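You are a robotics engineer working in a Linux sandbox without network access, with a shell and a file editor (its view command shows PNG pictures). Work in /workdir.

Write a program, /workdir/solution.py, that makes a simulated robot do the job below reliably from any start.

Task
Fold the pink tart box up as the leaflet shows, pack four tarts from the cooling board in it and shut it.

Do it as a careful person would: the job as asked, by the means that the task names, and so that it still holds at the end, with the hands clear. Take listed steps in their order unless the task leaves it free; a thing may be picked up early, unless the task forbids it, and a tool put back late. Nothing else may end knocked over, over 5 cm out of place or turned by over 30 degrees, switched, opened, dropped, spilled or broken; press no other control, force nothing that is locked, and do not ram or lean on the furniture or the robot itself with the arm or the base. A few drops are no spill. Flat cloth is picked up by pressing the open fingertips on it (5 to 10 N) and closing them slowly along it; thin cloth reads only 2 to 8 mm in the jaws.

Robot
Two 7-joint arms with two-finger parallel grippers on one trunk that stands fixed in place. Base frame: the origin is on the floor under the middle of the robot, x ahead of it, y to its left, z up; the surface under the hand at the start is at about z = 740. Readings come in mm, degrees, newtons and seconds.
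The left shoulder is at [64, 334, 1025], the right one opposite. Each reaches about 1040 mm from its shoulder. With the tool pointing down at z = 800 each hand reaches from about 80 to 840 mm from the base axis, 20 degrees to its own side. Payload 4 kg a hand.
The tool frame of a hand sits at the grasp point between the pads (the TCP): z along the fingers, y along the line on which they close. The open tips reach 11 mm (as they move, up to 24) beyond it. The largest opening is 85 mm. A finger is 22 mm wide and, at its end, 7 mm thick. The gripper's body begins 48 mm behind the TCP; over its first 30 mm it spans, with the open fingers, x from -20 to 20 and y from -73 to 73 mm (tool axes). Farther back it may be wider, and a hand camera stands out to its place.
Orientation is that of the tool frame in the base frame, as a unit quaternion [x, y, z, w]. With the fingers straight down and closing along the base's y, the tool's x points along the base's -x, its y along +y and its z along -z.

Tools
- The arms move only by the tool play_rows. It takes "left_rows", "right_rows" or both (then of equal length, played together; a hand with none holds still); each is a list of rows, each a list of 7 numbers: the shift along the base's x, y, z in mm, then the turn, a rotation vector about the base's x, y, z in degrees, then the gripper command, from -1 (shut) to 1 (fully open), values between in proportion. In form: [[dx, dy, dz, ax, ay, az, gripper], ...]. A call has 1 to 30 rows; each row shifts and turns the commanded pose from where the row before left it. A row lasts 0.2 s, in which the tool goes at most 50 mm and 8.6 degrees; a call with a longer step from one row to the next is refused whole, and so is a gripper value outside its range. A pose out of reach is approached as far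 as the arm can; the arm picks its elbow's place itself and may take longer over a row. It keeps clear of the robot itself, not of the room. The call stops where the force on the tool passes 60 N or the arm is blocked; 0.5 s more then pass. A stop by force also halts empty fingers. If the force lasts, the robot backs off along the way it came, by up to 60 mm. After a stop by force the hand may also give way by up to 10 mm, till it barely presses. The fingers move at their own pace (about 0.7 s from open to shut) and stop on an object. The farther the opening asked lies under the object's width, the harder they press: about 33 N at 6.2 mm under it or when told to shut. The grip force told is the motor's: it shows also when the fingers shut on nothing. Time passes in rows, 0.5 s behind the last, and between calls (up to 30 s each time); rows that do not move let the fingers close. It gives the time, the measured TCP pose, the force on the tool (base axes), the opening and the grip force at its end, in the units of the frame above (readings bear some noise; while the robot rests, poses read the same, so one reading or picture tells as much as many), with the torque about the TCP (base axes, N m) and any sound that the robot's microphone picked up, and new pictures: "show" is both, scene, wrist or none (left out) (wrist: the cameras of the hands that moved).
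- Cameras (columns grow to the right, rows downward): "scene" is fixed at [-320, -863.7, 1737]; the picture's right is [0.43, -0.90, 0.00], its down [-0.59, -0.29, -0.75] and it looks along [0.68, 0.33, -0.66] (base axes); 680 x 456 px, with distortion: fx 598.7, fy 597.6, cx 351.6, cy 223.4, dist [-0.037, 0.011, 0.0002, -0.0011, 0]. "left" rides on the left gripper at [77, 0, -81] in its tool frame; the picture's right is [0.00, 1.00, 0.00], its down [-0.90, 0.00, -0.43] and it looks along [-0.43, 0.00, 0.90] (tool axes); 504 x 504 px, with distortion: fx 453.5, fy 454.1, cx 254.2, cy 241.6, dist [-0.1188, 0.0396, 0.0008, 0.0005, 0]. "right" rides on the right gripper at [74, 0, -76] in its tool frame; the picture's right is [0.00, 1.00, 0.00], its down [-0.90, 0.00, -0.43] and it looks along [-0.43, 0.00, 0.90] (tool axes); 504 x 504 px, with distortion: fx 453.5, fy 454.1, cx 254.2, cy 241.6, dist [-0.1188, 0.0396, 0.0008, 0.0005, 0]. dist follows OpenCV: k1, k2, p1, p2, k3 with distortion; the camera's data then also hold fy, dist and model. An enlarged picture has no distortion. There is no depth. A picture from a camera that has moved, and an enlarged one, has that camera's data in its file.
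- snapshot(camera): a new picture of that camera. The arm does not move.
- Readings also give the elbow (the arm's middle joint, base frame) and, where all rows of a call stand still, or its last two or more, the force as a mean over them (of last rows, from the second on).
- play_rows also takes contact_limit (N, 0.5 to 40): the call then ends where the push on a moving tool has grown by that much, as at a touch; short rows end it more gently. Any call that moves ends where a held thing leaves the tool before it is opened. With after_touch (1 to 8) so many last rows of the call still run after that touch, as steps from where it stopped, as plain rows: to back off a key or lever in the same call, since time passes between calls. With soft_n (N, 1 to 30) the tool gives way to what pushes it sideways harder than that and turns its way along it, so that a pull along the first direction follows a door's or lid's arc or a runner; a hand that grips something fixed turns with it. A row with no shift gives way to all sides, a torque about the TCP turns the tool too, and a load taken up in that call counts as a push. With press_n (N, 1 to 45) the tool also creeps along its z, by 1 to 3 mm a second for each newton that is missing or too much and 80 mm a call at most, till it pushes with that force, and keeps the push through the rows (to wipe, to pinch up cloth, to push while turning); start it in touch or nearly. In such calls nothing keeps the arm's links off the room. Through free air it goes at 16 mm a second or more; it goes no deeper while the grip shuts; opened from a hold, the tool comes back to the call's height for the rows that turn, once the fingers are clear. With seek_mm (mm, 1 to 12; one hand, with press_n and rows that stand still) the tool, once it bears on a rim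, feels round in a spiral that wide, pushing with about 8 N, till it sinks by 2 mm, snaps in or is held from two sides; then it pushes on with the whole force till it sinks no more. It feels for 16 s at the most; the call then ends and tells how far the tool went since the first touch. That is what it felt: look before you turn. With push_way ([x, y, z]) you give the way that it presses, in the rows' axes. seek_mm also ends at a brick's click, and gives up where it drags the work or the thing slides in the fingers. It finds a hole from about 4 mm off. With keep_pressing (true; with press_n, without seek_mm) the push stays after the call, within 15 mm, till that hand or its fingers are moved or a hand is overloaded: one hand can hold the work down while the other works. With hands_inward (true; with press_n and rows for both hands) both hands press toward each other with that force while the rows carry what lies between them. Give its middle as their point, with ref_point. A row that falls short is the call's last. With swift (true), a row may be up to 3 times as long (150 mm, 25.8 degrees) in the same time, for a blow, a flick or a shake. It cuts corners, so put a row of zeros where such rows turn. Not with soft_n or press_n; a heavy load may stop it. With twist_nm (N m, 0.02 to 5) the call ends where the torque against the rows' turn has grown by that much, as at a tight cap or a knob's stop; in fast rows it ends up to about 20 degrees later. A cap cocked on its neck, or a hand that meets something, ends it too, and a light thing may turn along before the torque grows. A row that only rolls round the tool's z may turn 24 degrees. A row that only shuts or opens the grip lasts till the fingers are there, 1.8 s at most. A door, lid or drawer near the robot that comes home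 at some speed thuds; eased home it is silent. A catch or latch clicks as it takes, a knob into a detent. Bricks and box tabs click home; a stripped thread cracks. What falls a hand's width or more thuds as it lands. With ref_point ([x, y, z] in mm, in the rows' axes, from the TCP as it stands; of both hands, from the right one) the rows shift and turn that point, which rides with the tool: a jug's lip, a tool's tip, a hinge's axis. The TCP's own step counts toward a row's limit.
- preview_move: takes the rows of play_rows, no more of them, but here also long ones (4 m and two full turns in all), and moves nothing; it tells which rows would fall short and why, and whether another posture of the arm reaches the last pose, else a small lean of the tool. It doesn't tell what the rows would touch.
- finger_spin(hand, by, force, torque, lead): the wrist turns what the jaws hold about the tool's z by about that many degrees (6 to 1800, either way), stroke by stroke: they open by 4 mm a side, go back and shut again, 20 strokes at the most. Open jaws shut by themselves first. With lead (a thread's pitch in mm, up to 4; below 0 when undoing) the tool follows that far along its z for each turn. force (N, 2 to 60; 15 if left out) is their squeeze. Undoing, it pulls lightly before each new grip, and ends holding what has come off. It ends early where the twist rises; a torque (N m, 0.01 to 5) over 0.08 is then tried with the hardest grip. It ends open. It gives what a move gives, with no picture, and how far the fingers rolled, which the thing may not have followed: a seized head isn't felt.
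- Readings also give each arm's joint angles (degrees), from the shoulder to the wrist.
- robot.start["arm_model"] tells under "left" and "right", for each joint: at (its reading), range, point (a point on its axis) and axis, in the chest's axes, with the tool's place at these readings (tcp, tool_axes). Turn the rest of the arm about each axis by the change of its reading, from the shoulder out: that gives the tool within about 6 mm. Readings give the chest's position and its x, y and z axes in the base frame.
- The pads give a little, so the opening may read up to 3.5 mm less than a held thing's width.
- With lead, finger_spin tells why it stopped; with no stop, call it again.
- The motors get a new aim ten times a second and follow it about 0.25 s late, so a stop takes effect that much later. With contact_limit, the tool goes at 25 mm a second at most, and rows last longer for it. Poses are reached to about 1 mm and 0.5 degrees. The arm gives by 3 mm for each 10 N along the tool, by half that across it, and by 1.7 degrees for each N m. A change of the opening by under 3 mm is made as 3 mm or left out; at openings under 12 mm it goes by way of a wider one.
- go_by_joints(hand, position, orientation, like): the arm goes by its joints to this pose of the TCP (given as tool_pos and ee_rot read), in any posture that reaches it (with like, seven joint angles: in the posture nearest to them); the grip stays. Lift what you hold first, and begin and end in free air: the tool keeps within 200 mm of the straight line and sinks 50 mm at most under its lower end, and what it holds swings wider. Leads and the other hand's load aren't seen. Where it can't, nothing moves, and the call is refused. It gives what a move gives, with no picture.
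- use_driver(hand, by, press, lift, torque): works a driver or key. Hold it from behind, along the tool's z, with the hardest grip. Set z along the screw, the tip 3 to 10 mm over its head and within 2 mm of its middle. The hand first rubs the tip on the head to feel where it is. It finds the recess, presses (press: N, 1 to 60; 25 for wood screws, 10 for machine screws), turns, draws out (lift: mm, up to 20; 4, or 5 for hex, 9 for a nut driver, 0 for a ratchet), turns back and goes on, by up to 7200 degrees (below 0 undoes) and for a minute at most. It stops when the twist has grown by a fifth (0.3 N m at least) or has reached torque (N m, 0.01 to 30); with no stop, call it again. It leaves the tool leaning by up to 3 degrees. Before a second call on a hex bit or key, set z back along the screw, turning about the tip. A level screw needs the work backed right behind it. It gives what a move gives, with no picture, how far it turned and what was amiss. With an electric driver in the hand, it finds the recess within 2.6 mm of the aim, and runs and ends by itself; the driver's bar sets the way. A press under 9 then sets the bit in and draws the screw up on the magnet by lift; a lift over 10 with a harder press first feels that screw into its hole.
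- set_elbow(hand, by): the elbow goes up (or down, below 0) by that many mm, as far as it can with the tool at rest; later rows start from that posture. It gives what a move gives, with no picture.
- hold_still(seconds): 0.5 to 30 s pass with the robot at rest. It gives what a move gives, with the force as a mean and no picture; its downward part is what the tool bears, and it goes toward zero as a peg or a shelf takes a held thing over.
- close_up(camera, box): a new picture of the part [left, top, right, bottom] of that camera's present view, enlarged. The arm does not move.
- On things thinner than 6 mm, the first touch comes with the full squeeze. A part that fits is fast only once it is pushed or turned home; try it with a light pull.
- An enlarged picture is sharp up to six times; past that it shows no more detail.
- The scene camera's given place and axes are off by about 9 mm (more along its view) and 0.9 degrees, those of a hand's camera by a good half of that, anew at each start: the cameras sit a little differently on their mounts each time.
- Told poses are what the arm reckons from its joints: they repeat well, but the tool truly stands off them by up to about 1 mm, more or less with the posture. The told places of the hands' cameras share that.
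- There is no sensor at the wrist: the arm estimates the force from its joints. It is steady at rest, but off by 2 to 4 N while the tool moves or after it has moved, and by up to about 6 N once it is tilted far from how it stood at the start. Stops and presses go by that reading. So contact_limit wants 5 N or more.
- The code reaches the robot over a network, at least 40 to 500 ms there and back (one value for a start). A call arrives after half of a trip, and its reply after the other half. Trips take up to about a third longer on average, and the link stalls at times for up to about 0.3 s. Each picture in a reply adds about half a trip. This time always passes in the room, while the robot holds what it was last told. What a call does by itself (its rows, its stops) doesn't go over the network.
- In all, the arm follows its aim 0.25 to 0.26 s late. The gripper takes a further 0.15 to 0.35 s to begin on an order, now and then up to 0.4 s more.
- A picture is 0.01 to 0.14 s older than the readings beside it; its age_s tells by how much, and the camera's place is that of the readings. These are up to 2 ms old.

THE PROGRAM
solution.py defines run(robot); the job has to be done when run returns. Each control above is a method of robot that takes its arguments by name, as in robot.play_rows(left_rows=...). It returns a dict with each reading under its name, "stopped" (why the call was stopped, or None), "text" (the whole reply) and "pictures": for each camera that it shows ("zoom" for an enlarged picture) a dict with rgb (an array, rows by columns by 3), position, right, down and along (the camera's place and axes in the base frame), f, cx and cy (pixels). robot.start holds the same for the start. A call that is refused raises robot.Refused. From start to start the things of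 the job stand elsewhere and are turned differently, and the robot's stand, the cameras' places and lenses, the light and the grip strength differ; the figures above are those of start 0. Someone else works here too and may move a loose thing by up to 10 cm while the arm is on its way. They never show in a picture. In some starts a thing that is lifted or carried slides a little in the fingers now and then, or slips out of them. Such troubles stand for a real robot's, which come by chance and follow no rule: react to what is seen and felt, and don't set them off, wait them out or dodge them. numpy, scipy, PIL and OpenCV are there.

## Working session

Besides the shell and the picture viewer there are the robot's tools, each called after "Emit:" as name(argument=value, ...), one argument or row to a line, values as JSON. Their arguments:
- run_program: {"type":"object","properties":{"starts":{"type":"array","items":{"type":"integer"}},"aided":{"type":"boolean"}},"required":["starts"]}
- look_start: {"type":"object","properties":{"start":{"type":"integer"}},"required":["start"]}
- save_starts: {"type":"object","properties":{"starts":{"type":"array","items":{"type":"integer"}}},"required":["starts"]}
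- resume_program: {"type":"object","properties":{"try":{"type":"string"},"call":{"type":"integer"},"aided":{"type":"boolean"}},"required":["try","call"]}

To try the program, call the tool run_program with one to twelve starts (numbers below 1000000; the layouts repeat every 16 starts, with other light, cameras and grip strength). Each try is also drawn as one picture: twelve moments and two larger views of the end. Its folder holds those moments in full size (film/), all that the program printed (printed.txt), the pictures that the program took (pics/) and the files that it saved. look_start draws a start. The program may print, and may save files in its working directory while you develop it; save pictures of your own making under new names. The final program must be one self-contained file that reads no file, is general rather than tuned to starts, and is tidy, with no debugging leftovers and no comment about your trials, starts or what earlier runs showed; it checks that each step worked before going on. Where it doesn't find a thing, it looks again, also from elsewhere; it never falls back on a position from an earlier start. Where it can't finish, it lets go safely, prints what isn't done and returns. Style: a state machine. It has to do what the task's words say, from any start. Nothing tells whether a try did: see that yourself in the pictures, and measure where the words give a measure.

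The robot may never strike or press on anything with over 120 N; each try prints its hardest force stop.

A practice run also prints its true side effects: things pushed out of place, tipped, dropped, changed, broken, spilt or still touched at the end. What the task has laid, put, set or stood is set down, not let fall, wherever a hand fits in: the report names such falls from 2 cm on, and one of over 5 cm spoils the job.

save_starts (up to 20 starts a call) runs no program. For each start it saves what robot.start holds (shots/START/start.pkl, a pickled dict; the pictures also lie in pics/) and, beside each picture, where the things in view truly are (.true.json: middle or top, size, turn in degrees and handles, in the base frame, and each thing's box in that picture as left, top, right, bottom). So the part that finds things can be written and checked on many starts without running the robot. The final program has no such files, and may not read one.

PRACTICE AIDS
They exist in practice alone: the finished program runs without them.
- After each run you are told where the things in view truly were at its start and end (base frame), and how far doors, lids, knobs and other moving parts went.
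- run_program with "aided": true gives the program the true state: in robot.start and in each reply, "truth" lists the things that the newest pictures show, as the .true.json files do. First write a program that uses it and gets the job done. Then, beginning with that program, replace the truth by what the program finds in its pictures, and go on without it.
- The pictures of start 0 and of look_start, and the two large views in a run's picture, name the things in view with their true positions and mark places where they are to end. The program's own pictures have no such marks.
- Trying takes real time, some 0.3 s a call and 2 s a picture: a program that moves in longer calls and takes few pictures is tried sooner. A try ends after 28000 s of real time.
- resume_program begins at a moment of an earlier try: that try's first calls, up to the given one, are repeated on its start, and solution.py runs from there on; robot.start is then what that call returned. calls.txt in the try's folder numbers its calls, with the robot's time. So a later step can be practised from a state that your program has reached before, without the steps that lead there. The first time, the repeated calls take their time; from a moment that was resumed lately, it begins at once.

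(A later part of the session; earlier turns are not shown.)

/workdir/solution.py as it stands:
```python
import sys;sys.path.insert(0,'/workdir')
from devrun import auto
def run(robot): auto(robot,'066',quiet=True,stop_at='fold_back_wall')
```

```bash
cd /workdir && wc -l src/*.py && cat src/c_arm.py
```

```text
  139 src/a_base.py
  375 src/b_sight.py
  304 src/c_arm.py
  140 src/d_push.py
  902 src/e_job.py
 1860 total


# --------------------------------------------------------------------------------- the hands

TIP = 24.4
UPPER_ARM, FOREARM, WRIST = 421.0, 314.0, 309.0
NEAREST, FARTHEST = 290.0, 690.0
COLUMN, LINK = 165.0, 150.0
WIDE = 85.0
Pose = namedtuple('Pose', 'position axes opening', defaults=(None, None, None))
PAUSE = Pose()

TIP_CORNERS = np.array([(x, y, TIP) for x in (-11, 11) for y in (-8, 8)])
FINGER_SKIN = np.array(
    [(x, side * np.interp(back, (0, 37, 51, 88), (8, 13, 30, 62)), TIP - back)
     for back in np.arange(0, 60, 0.5) for x in (-11, 11) for side in (-1, 1)]
    + [(x, y, TIP) for x in np.linspace(-11, 11, 23) for y in (-8, 8)]
    + [(x, y, TIP) for x in (-11, 11) for y in np.linspace(-8, 8, 17)])


def tip_length(opening):
    """How far the fingertips reach beyond the TCP at this opening."""
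    return np.sqrt(57.5 ** 2 - (opening / 2 - 5.7) ** 2) - 32.8


def tool(tilt=0.0, toward=0.0, camera=None):
    """Tool axes pointing down, the wrist leaning by tilt toward a heading. The camera is on the
    upper side unless its heading is given."""
    c, s = cos_sin(tilt)
    z = -(heading(toward) * s + UP * c)
    x = heading(toward + 180 if camera is None else camera)
    x = unit(x - z * (x @ z))
    return np.stack([x, np.cross(z, x), z], 1)


def lowest_point(axes):
    """From the TCP to the middle of the lowest part of the shut fingertips."""
    corners = TIP_CORNERS @ axes.T
    weights = np.exp(5 * (corners[:, 2].min() - corners[:, 2]))
    return weights @ corners / weights.sum()


def jaws(upper, lower, x, lean):
    """The pose that sets the two fingertips' corners at these (y, z) places of the plane at x,
    with the wrist leaning toward +x."""
    upper, lower = vec(x, *upper), vec(x, *lower)
    opening = np.linalg.norm(upper - lower)
    ahead = np.cross(upper - lower, (1, 0, 0)) / opening
    c, s = cos_sin(lean)
    z, camera = ahead * c - vec(s, 0, 0), -ahead * s - vec(c, 0, 0)
    axes = np.stack([camera, np.cross(z, camera), z], 1)
    return Pose((upper + lower) / 2 - axes @ vec(-11, 0, tip_length(opening)), axes, opening)


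class Crease:
    """A panel that turns about a hinge point from the direction out toward the direction inward.
    No part of it lies beyond length, above top or past right."""

    def __init__(self, hinge, out, inward, length, top=np.inf, right=np.inf):
        self.hinge, self.out, self.inward = vec(*hinge), vec(*out), vec(*inward)
        self.length, self.limits = length, vec(right, np.inf, top)

    def directions(self, angle):
        c, s = cos_sin(angle)
        return c * self.out + s * self.inward, c * self.inward - s * self.out

    def touch(self, axes, angle, radius):
        """The pose in which the shut fingers lie against the outer face at this fold angle."""
        along, normal = self.directions(angle)
        axis = np.cross(along, normal)
        corners = TIP_CORNERS @ axes.T
        weights = np.exp(corners @ normal / 2)
        position = (along * (radius - weights @ corners @ along / weights.sum())
                    - axis * (axes[:, 2] @ axis) * TIP)
        skin = position + FINGER_SKIN @ axes.T
        skin = skin[(skin @ along <= self.length) & (skin + self.hinge <= self.limits).all(1)]
        return Pose(self.hinge + position - normal * ((skin @ normal).max() + CARD / 2), axes)

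    def angle_at(self, pose):
        """The fold angle to which the shut fingers push the panel in this pose."""
        skin = pose.position + FINGER_SKIN @ pose.axes.T - self.hinge
        u, v = skin @ self.out, skin @ self.inward
        radii = np.maximum(np.hypot(u, v), CARD)
        angles = np.degrees(np.arctan2(v, u) + np.arcsin(CARD / 2 / radii))
        return angles[radii <= self.length].max(initial=0)


def shifted(pose, *shift):
    return pose._replace(position=pose.position + shift)


def backed(pose, distance):
    return pose._replace(position=pose.position - pose.axes[:, 2] * distance)


def in_base(frame, pose):
    return pose._replace(position=frame.to_base(pose.position), axes=frame.axes @ pose.axes)


class Arm:
    """One arm. Its poses are given in a level frame of the caller's choice."""

    def __init__(self, robot, readings, side):
        self.robot, self.readings, self.side = robot, readings, side
        model, chest = readings['arm_model'][side], np.array(readings['chest axes'], float)
        self.shoulder = readings['chest position'] + vec(*model['point'][1]) @ chest
        self.roll_sense = np.sign(vec(*model['axis'][6]) @ model['tool_axes'][2])
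        self.opening = min(self.read('width'), WIDE)
        self.other, self.holding, self.clicks = None, None, 0
        self.settle()

    def read(self, name):
        return self.readings[f'{self.side}_{name}']

    def pose(self, frame=BASE):
        """The measured pose."""
        axes = Rotation.from_quat(self.read('ee_rot')).as_matrix()
        return Pose(frame.from_base(self.read('tool_pos')), frame.axes.T @ axes, self.read('width'))

    def force(self, frame):
        return vec(*self.read('force')) @ frame.axes

    def settle(self):
        """Count further rows from the measured pose; right only in free air or after a stop."""
        self.position, self.axes, _ = self.pose()

    def note(self, reply):
        self.readings.update(reply)
        self.clicks += ''.join(re.findall('heard:.*', reply['text'])).count('click')
        return reply

    def wait(self, seconds):
        self.note(self.robot.hold_still(seconds=seconds))

    def links(self):
        """Points along the upper arm and the forearm."""
        elbow, wrist = vec(*self.read('elbow')), backed(self.pose(), WRIST).position
        return np.vstack([np.linspace(self.shoulder, elbow, 12), np.linspace(elbow, wrist, 9)])

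    def strain(self, frame, poses, farthest=FARTHEST):
        """By how much the wrist would be too near to the shoulder, too far from it, or too near to
        the other arm: to its column, and to its links while it holds the card."""
        wrists = frame.to_base([backed(pose, WRIST).position for pose in poses])
        spans = np.linalg.norm(wrists - self.shoulder, axis=1)
        lacks = [0, NEAREST - spans.min(), spans.max() - farthest,
                 COLUMN - np.linalg.norm((wrists - self.other.shoulder)[:, :2], axis=1).min()]
        if self.other.holding:
            lacks.append(LINK - np.linalg.norm(wrists[:, None] - self.other.links(), axis=2).min())
        return max(lacks)

    def homeward(self, frame, point):
        """The heading from a point toward the shoulder."""
        return bearing(frame.from_base(self.shoulder) - point)

    def stance(self, frame, points, tilts, headings, camera=None):
        """Tool axes with which the fingertips reach all these points. The tilts and the headings
        of the lean are each given as (wanted, least, most)."""
        def cost(lean):
            axes = tool(*lean, camera)
            poses = [backed(Pose(vec(*point), axes), TIP) for point in points]
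            return (abs(lean[0] - tilts[0]) + 0.4 * abs(lean[1] - headings[0])
                    + 3 * self.strain(frame, poses))

        leans = itertools.product(np.arange(tilts[1], tilts[2] + 1, 2),
                                  np.arange(headings[1], headings[2] + 1, 5))
        return tool(*min([(tilts[0], headings[0]), *leans], key=cost), camera)

    def rows_to(self, goals):
        """The rows that lead from the commanded pose through these base frame poses."""
        starts = [Pose(self.position, self.axes), *goals]
        rows = [[*(goal.position - start.position), *turn_vector(goal.axes @ start.axes.T),
                 np.clip(goal.opening / 42.6 - 1, -1, 1)] for start, goal in zip(starts, goals)]
        return {self.side + '_rows': np.array(rows).tolist()}

    def move(self, frame, way, step=45.0, swing=8.0, **options):
        """Go through these poses in straight rows. Returns whether a touch ended the move."""
        self.holding = None
        goals, (position, axes, opening) = [], (self.position, self.axes, self.opening)
        for pose in way:
            shift = np.zeros(3) if pose.position is None else frame.to_base(pose.position) - position
            spin = np.zeros(3) if pose.axes is None else turn_vector(frame.axes @ pose.axes @ axes.T)
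            opening = opening if pose.opening is None else pose.opening
            count = int(max(np.linalg.norm(shift) / step, np.linalg.norm(spin) / swing) - 1e-6) + 1
            goals += [Pose(position + shift * k / count, turn(spin * k / count) @ axes, opening)
                      for k in range(1, count + 1)]
            position, axes, _ = goals[-1]
        rows, done = self.rows_to(goals[:30]), min(len(goals), 30)
        reply = self.note(self.robot.play_rows(**rows, **options))
        self.position, self.axes, self.opening = goals[done - 1]
        stop = reply['stopped'] or ''
        short = any('out of reach' in key for key in reply)
        if stop or short:
            self.settle()
        if 'left the tool' in stop:
            done = int(re.search(r'row (\d+)', stop).group(1))
        elif 'as much as was asked' in stop:
            return True
        elif stop or short:
            raise Failure(f'the {self.side} arm stopped: {stop or "out of reach"}')
        return bool(goals[done:]) and self.move(BASE, goals[done:], step, swing, **options)

    def touches(self, frame, pose, limit, step=45.0):
        """Go slowly to a pose and return whether something is in the way. A stop that leaves no
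        force behind is an error of the force estimate."""
        before = self.force(BASE)
        for _ in range(5):
            if not self.move(frame, [pose], step, contact_limit=limit):
                return False
            if np.linalg.norm(self.force(BASE) - before) > 0.55 * limit:
                break
        return True

    def roll_of(self, pose):
        """The tool's roll from where its camera faces away from the shoulder."""
        out = backed(pose, WRIST).position - self.shoulder
        across = np.cross(UP, out) @ pose.axes
        return np.degrees(np.arctan2(-across[0], -across[1]))

    def route(self, frame, goal):
        """Base frame poses from here to the goal that roll the way which keeps the last joint in
        its range, and that pass round the shoulder."""
        self.settle()
        start, end = Pose(self.position, self.axes), in_base(frame, goal)
        normal = np.cross(start.axes[:, 2], end.axes[:, 2])
        sine = np.linalg.norm(normal) + 1e-12
        tilt = normal / sine * np.degrees(np.arctan2(sine, start.axes[:, 2] @ end.axes[:, 2]))
        twist = turn_vector((turn(tilt) @ start.axes).T @ end.axes)[2]
        joint = self.roll_sense * self.read('joint angles')[6]
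        needed = self.roll_of(end) - joint - wrap(self.roll_of(start) - joint)
        twist = needed + wrap(twist - needed)
        shift = end.position - start.position
        count = int(max(np.hypot(twist, np.linalg.norm(tilt)) / 7.9, np.linalg.norm(shift) / 44)) + 1
        way = []
        for share in np.arange(1, count + 1) / count:
            pose = Pose(start.position + shift * share,
                        turn(tilt * share) @ start.axes @ turn(UP * twist * share), goal.opening)
            out = backed(pose, WRIST).position - self.shoulder
            lack = max(265 - np.linalg.norm(out), 0) * (share < 1)
            way.append(shifted(pose, *(unit(out * (1, 1, 0)) * lack)))
        return way

    def travel(self, frame, goal):
        """Go through free air."""
        self.lift_elbow()
        for attempt in range(3):
            try:
                self.move(BASE, self.route(frame, goal) + [PAUSE])
                return self.settle()
            except Failure as failure:
                if attempt == 2 or 'out of reach' not in str(failure):
                    raise

    def reaches(self, frame, way):
        """Whether the arm could travel to the first pose and go on through the others."""
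        goals = self.route(frame, way[0])[::-2][::-1] + [in_base(frame, pose) for pose in way[1:]]
        rows = self.rows_to([goal._replace(opening=self.opening) for goal in goals[:30]])
        return 'fall short' not in self.robot.preview_move(**rows)['text']

    def postures(self):
        """The two sets of joint angles that give the present pose with the elbow up."""
        pose = self.pose()
        out = backed(pose, WRIST).position - self.shoulder
        cosine = (out @ out - UPPER_ARM ** 2 - FOREARM ** 2) / (2 * UPPER_ARM * FOREARM)
        elbow = np.degrees(np.arccos(np.clip(cosine, -1, 1)))
        pitch = (bearing((out[2], np.hypot(*out[:2])))
                 - bearing(vec(UPPER_ARM, 0, 0) + FOREARM * heading(elbow)))
        forearm = turn(UP * bearing(out)) @ turn((0, pitch + elbow, 0))
        swivel, bend, roll = Rotation.from_matrix(forearm.T @ pose.axes).as_euler('ZYZ', degrees=True)
        upper = -bearing(out), pitch, 0, elbow
        return (vec(*upper, swivel, bend, wrap(roll + 180)), vec(*upper, wrap(swivel + 180), -bend, roll))

    def straighten(self, turn_over=False):
        """Change to the elbow-up posture with the wrist far from its limits, or turned over."""
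        now = vec(*self.read('joint angles'))[[4, 6]] * turn_over
        like = (max if turn_over else min)(self.postures(), key=lambda angles: np.abs(angles[[4, 6]] - now).max())
        self.note(self.robot.go_by_joints(hand=self.side, position=self.read('tool_pos'),
                                          orientation=self.read('ee_rot'), like=like.tolist()))
        self.settle()

    def lift_elbow(self):
        if 30 < abs(self.read('joint angles')[2]) < 120:
            self.note(self.robot.set_elbow(hand=self.side, by=400))
            self.settle()

    def rise(self, frame, height):
        """Lift the tool straight up to this height, if it is lower."""
        self.settle()
        here = self.pose(frame)
        if here.position[2] < height - 1:
            lift = height - here.position[2]
            self.move(frame, [shifted(Pose(here.position), 0, 0, dz) for dz in (min(8, lift), lift)])
            self.settle()

    def outline(self, whole):
        """Corners of boxes that enclose the fingers, or the whole hand, in the base frame."""
        position, axes, opening = self.pose()
        half, tip = opening / 2, tip_length(opening) + 2
        boxes = [((-13, 13), (sign * (half - 2), sign * (half + 15)), (tip - 45, tip))
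                 for sign in (-1, 1)]
        boxes += [((-20, 20), (sign * half, sign * 75), (-50, tip - 38)) for sign in (-1, 1)]
        if whole:
            boxes += [((-22, 22), (-75, 75), (-90, -35)), ((-60, 42), (-42, 42), (-170, -70)),
                      ((40, 92), (-20, 20), (-110, -62)), ((-50, 80), (-50, 50), (-230, -140))]
        return [np.array(list(itertools.product(*box)), float) @ axes.T + position for box in boxes]
```

```bash
cd /workdir; cat drv.py; cat devrun.py
```

```text
import sys;sys.path.insert(0,'/workdir')
from devrun import go
def run(robot): go(robot,quiet=True)
import sys,pickle,time,traceback,json
sys.path.insert(0,'/workdir')
import dv
from core import *
import core,clear
TN={'flap':'lid flap','left wing':'left lid wing','right wing':'right lid wing'}
SH={'front wall':'FW','wall top':'WT','inner wall':'IW','back wall':'BW','lid':'LID','flap':'FL','left side':'LS','right side':'RS','left back ear':'LBE','right back ear':'RBE','left front ear':'LFE','right front ear':'RFE','left wing':'LW','right wing':'RW'}
SPLIT=set()
class Done(BaseException): pass
class Proxy:
    def __init__(s,robot,n=0,start=None):
        s.r=robot;s.n=n;s.Refused=robot.Refused;s.start={**(start or {}),**robot.start};s.truth={};s.tarts=[];s.job=None
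        s.f=open('log.txt','a');s.take(robot.start);s.clock=s.start['clock']
    def take(s,r):
        for t in r.get('truth') or []: s.truth[t['name']]=t
        ts=[t for t in r.get('truth') or [] if t['name']=='tart']
        if ts: s.tarts=ts
    def log(s,*a):
        print(*a,file=s.f,flush=True)
    def tbox(s):
        t=s.truth.get('pink tart box')
        return t and Frame((*t['centre'][:2],740),t['yaw'])
    def tang(s,n): return s.truth.get('pink tart box '+TN.get(n,n),{}).get('now')
    def angles(s):
        return ' '.join(f'{SH[n]}{s.tang(n):.0f}' for n in HINGES if s.tang(n) is not None and abs(s.tang(n))>1.5)
    def __getattr__(s,name):
        def call(**k):
            fr=sys._getframe(1);names=[]
            while fr and len(names)<3:
                if fr.f_code.co_filename.endswith(('core.py','solution.py')) and fr.f_code.co_name not in('move','note','step','run','picture'): names.append(f'{fr.f_code.co_name}:{fr.f_lineno}')
                fr=fr.f_back
            if name=='play_rows' and len(k)==1 and names[0].split(':')[0] in SPLIT and len(next(iter(k.values())))>4:
                (key,rows),=k.items()
                for i in range(0,len(rows),2):
                    r=call(**{key:rows[i:i+2]});s.job.readings.update(r)
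                    if r['stopped']: break
                return r
            t0=time.time()
            try: r=getattr(s.r,name)(**k)
            except s.Refused as e:
                s.log('REFUSED',name,names,e);raise
            t1=time.process_time();s.n+=1;s.take(r);s.clock=r.get('clock',s.clock)
            line=f'{s.n} t{s.clock:.0f} {"<".join(names)}'
            if name=='snapshot': line+=' snap '+k['camera']
            B=s.job.box
            if name=='preview_move':
                if 'fall short' in r['text']: s.log(line,'PREVIEW',r['text'][:230].replace('\n',' '))
                return r
            for h in('left','right'):
                if h+'_rows' in k or k.get('hand')==h or (name=='hold_still' and np.linalg.norm(r[h+'_force'])>5):
                    p=vec(*r[h+'_tool_pos']);R=Rotation.from_quat(r[h+'_ee_rot']).as_matrix()
                    line+=f' {h[0].upper()}{len(k.get(h+"_rows",[]))} tip{np.round(B.from_base(p+R[:,2]*tip_length(min(r[h+"_width"],85))),1).tolist()} F{np.round(vec(*r[h+"_force"])@B.axes,1).tolist()} w{r[h+"_width"]}g{r[h+"_finger_force"]} j7={"/".join("%.0f"%a for a in r[h+"_joint angles"])},el{r[h+"_elbow"][2]-740:.0f}'
            T=s.tbox()
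            if T: line+=f' | box{np.round(B.from_base(T.origin)[:2],1).tolist()} {wrap(T.yaw-B.yaw):.1f} {s.angles()}'
            if name=='play_rows': line+=''.join(' ~'+x for x in clear.report(s.start,s.job.readings,r,k))
            if name=='play_rows' and names[0].startswith('travel') and T:
                g=clear.card_gap({**s.job.state,**{n:s.tang(n) for n in HINGES if s.tang(n) is not None and 0}},s.job.readings,r,k)
                if g[0]<14: line+=' ~CARD %.0f row%d %s %s'%g
            if r.get('stopped'): line+=' STOP '+r['stopped'][:160]
            line+=''.join(' !'+l[:220] for l in r.get('text','').splitlines() if 'heard' in l or 'out of reach' in l)
            s.log(line)
            return r
        return call
class Dev(Job):
    stop_at=None;quiet=False
    def errs(s):
        p=s.robot;T=p.tbox()
        if not T: return ' '.join(f'{SH[n]}{s.state[n]:.0f}' for n in HINGES if abs(s.state[n])>1.5)
        return f'err{np.round(s.box.from_base(T.origin),1).tolist()} {wrap(T.yaw-s.box.yaw):.1f} '+' '.join(f'{SH[n]}{s.state[n]:.0f}/{p.tang(n) if p.tang(n) is None else round(p.tang(n))}' for n in HINGES if abs(s.state[n]-(p.tang(n) or 0))>2.5)
    def picture(s,camera):
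        v=super().picture(camera)
        p=s.robot
        pickle.dump(dict(camera=camera,picture=v.picture,hidden=[c for a in (s.left,s.right) for c in a.outline(whole=a.side!=camera)],state=dict(s.state),truth=dict(p.truth),tarts=p.tarts),open(f'view_{p.n:04d}.pkl','wb'))
        return v
    def __init__(s,robot):
        super().__init__(robot);inner=s.sight.track
        def track(view):
            scans=s.sight.unsure
            pickle.dump((dict(s.state),scans),open(f'scan_{robot.n:04d}.pkl','wb'))
            t=time.process_time();ok=inner(view)
            s.robot.log('   track',ok,f'{s.sight.share:.2f} {time.process_time()-t:.1f}s',s.errs(),'| est',' '.join(f'{SH[n]}{s.state[n]:.0f}' for r in scans for n in r))
            return ok
        s.sight.track=track
    def dump(s,state):
        d={k:v for k,v in s.__dict__.items() if k not in('robot','left','right','readings','sight','carrier') and not callable(v)}
        d['arms']={a.side:{k:v for k,v in a.__dict__.items() if k not in('robot','readings','other')} for a in(s.left,s.right)}
        d['unsure']=s.sight.unsure;d['carrier']=s.carrier and s.carrier.side;d['readings']={k:v for k,v in s.readings.items() if k!='pictures'};d['next']=state;d['truth']=s.robot.truth
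        pickle.dump(d,open(f'state_{s.robot.n:04d}.pkl','wb'))
    def load(s,d):
        d=dict(d)
        for side,a in d.pop('arms').items(): getattr(s,side).__dict__.update(a)
        s.state.update(d.pop('state'));s.sight.unsure=d.pop('unsure',());c=d.pop('carrier');s.carrier=c and getattr(s,c);d.pop('readings');s.robot.truth={**d.pop('truth'),**s.robot.truth}
        n=d.pop('next');s.__dict__.update({k:v for k,v in d.items() if k not in('stop_at','quiet')});return n
    def step(s,state):
        s.dump(state)
        edge='' if s.table is None else f'edge {s.edge_at(-130):.0f},{s.edge_at(130):.0f}'
        line=f'== c{s.robot.n} t{s.robot.clock:.0f} {state} {s.errs()} {edge} | {s.robot.angles()}'
        s.robot.log(line)
        if not s.quiet: print(line[3:])
        if state==s.stop_at: raise Done
        try: return super().step(state)
        except Failure as e:
            s.robot.log('FAILURE',state,e)
            if s.quiet: print(f'c{s.robot.n}',end=' ')
            raise
def go(robot,resume=None,stop_at=None,state=None,quiet=False,patch=None):
    if resume:
        import glob
        d=pickle.load(open(glob.glob(f'/workdir/runs/{resume[0]}*/state_{resume[1]:04d}.pkl')[0],'rb'))
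        p=Proxy(robot,resume[1],d['readings']);j=Dev(p);first=j.load(d)
    else:
        p=Proxy(robot);j=Dev(p);first='find_box'
    p.job=j;j.stop_at=stop_at;j.quiet=quiet
    if patch: patch(j)
    t=time.time()
    try: j.run(state or first)
    except Done: pass
    except Exception: print(traceback.format_exc()[-900:])
    print(f'end c{p.n} t{p.clock:.0f} real {time.time()-t:.0f}s',j.errs(),'|',p.angles())
def auto(robot,run,call=None,**k):
    """resume from the newest state pickle of the try whose joint readings at its start match"""
    import glob,os
    best=None
    for f in glob.glob(f'/workdir/runs/{run}_start*/state_*.pkl'):
        n=int(f[-8:-4])
        if not 100<n<(call or 999): continue
        d=pickle.load(open(f,'rb'))['readings']
        e=abs(d['clock']-robot.start['clock'])+np.abs(np.array(d['left_joint angles'])-robot.start['left_joint angles']).sum()
        if best is None or e<best[0]: best=e,f.split('/')[-2],n
    print('resumed',best)
    go(robot,resume=best[1:],**k)
```

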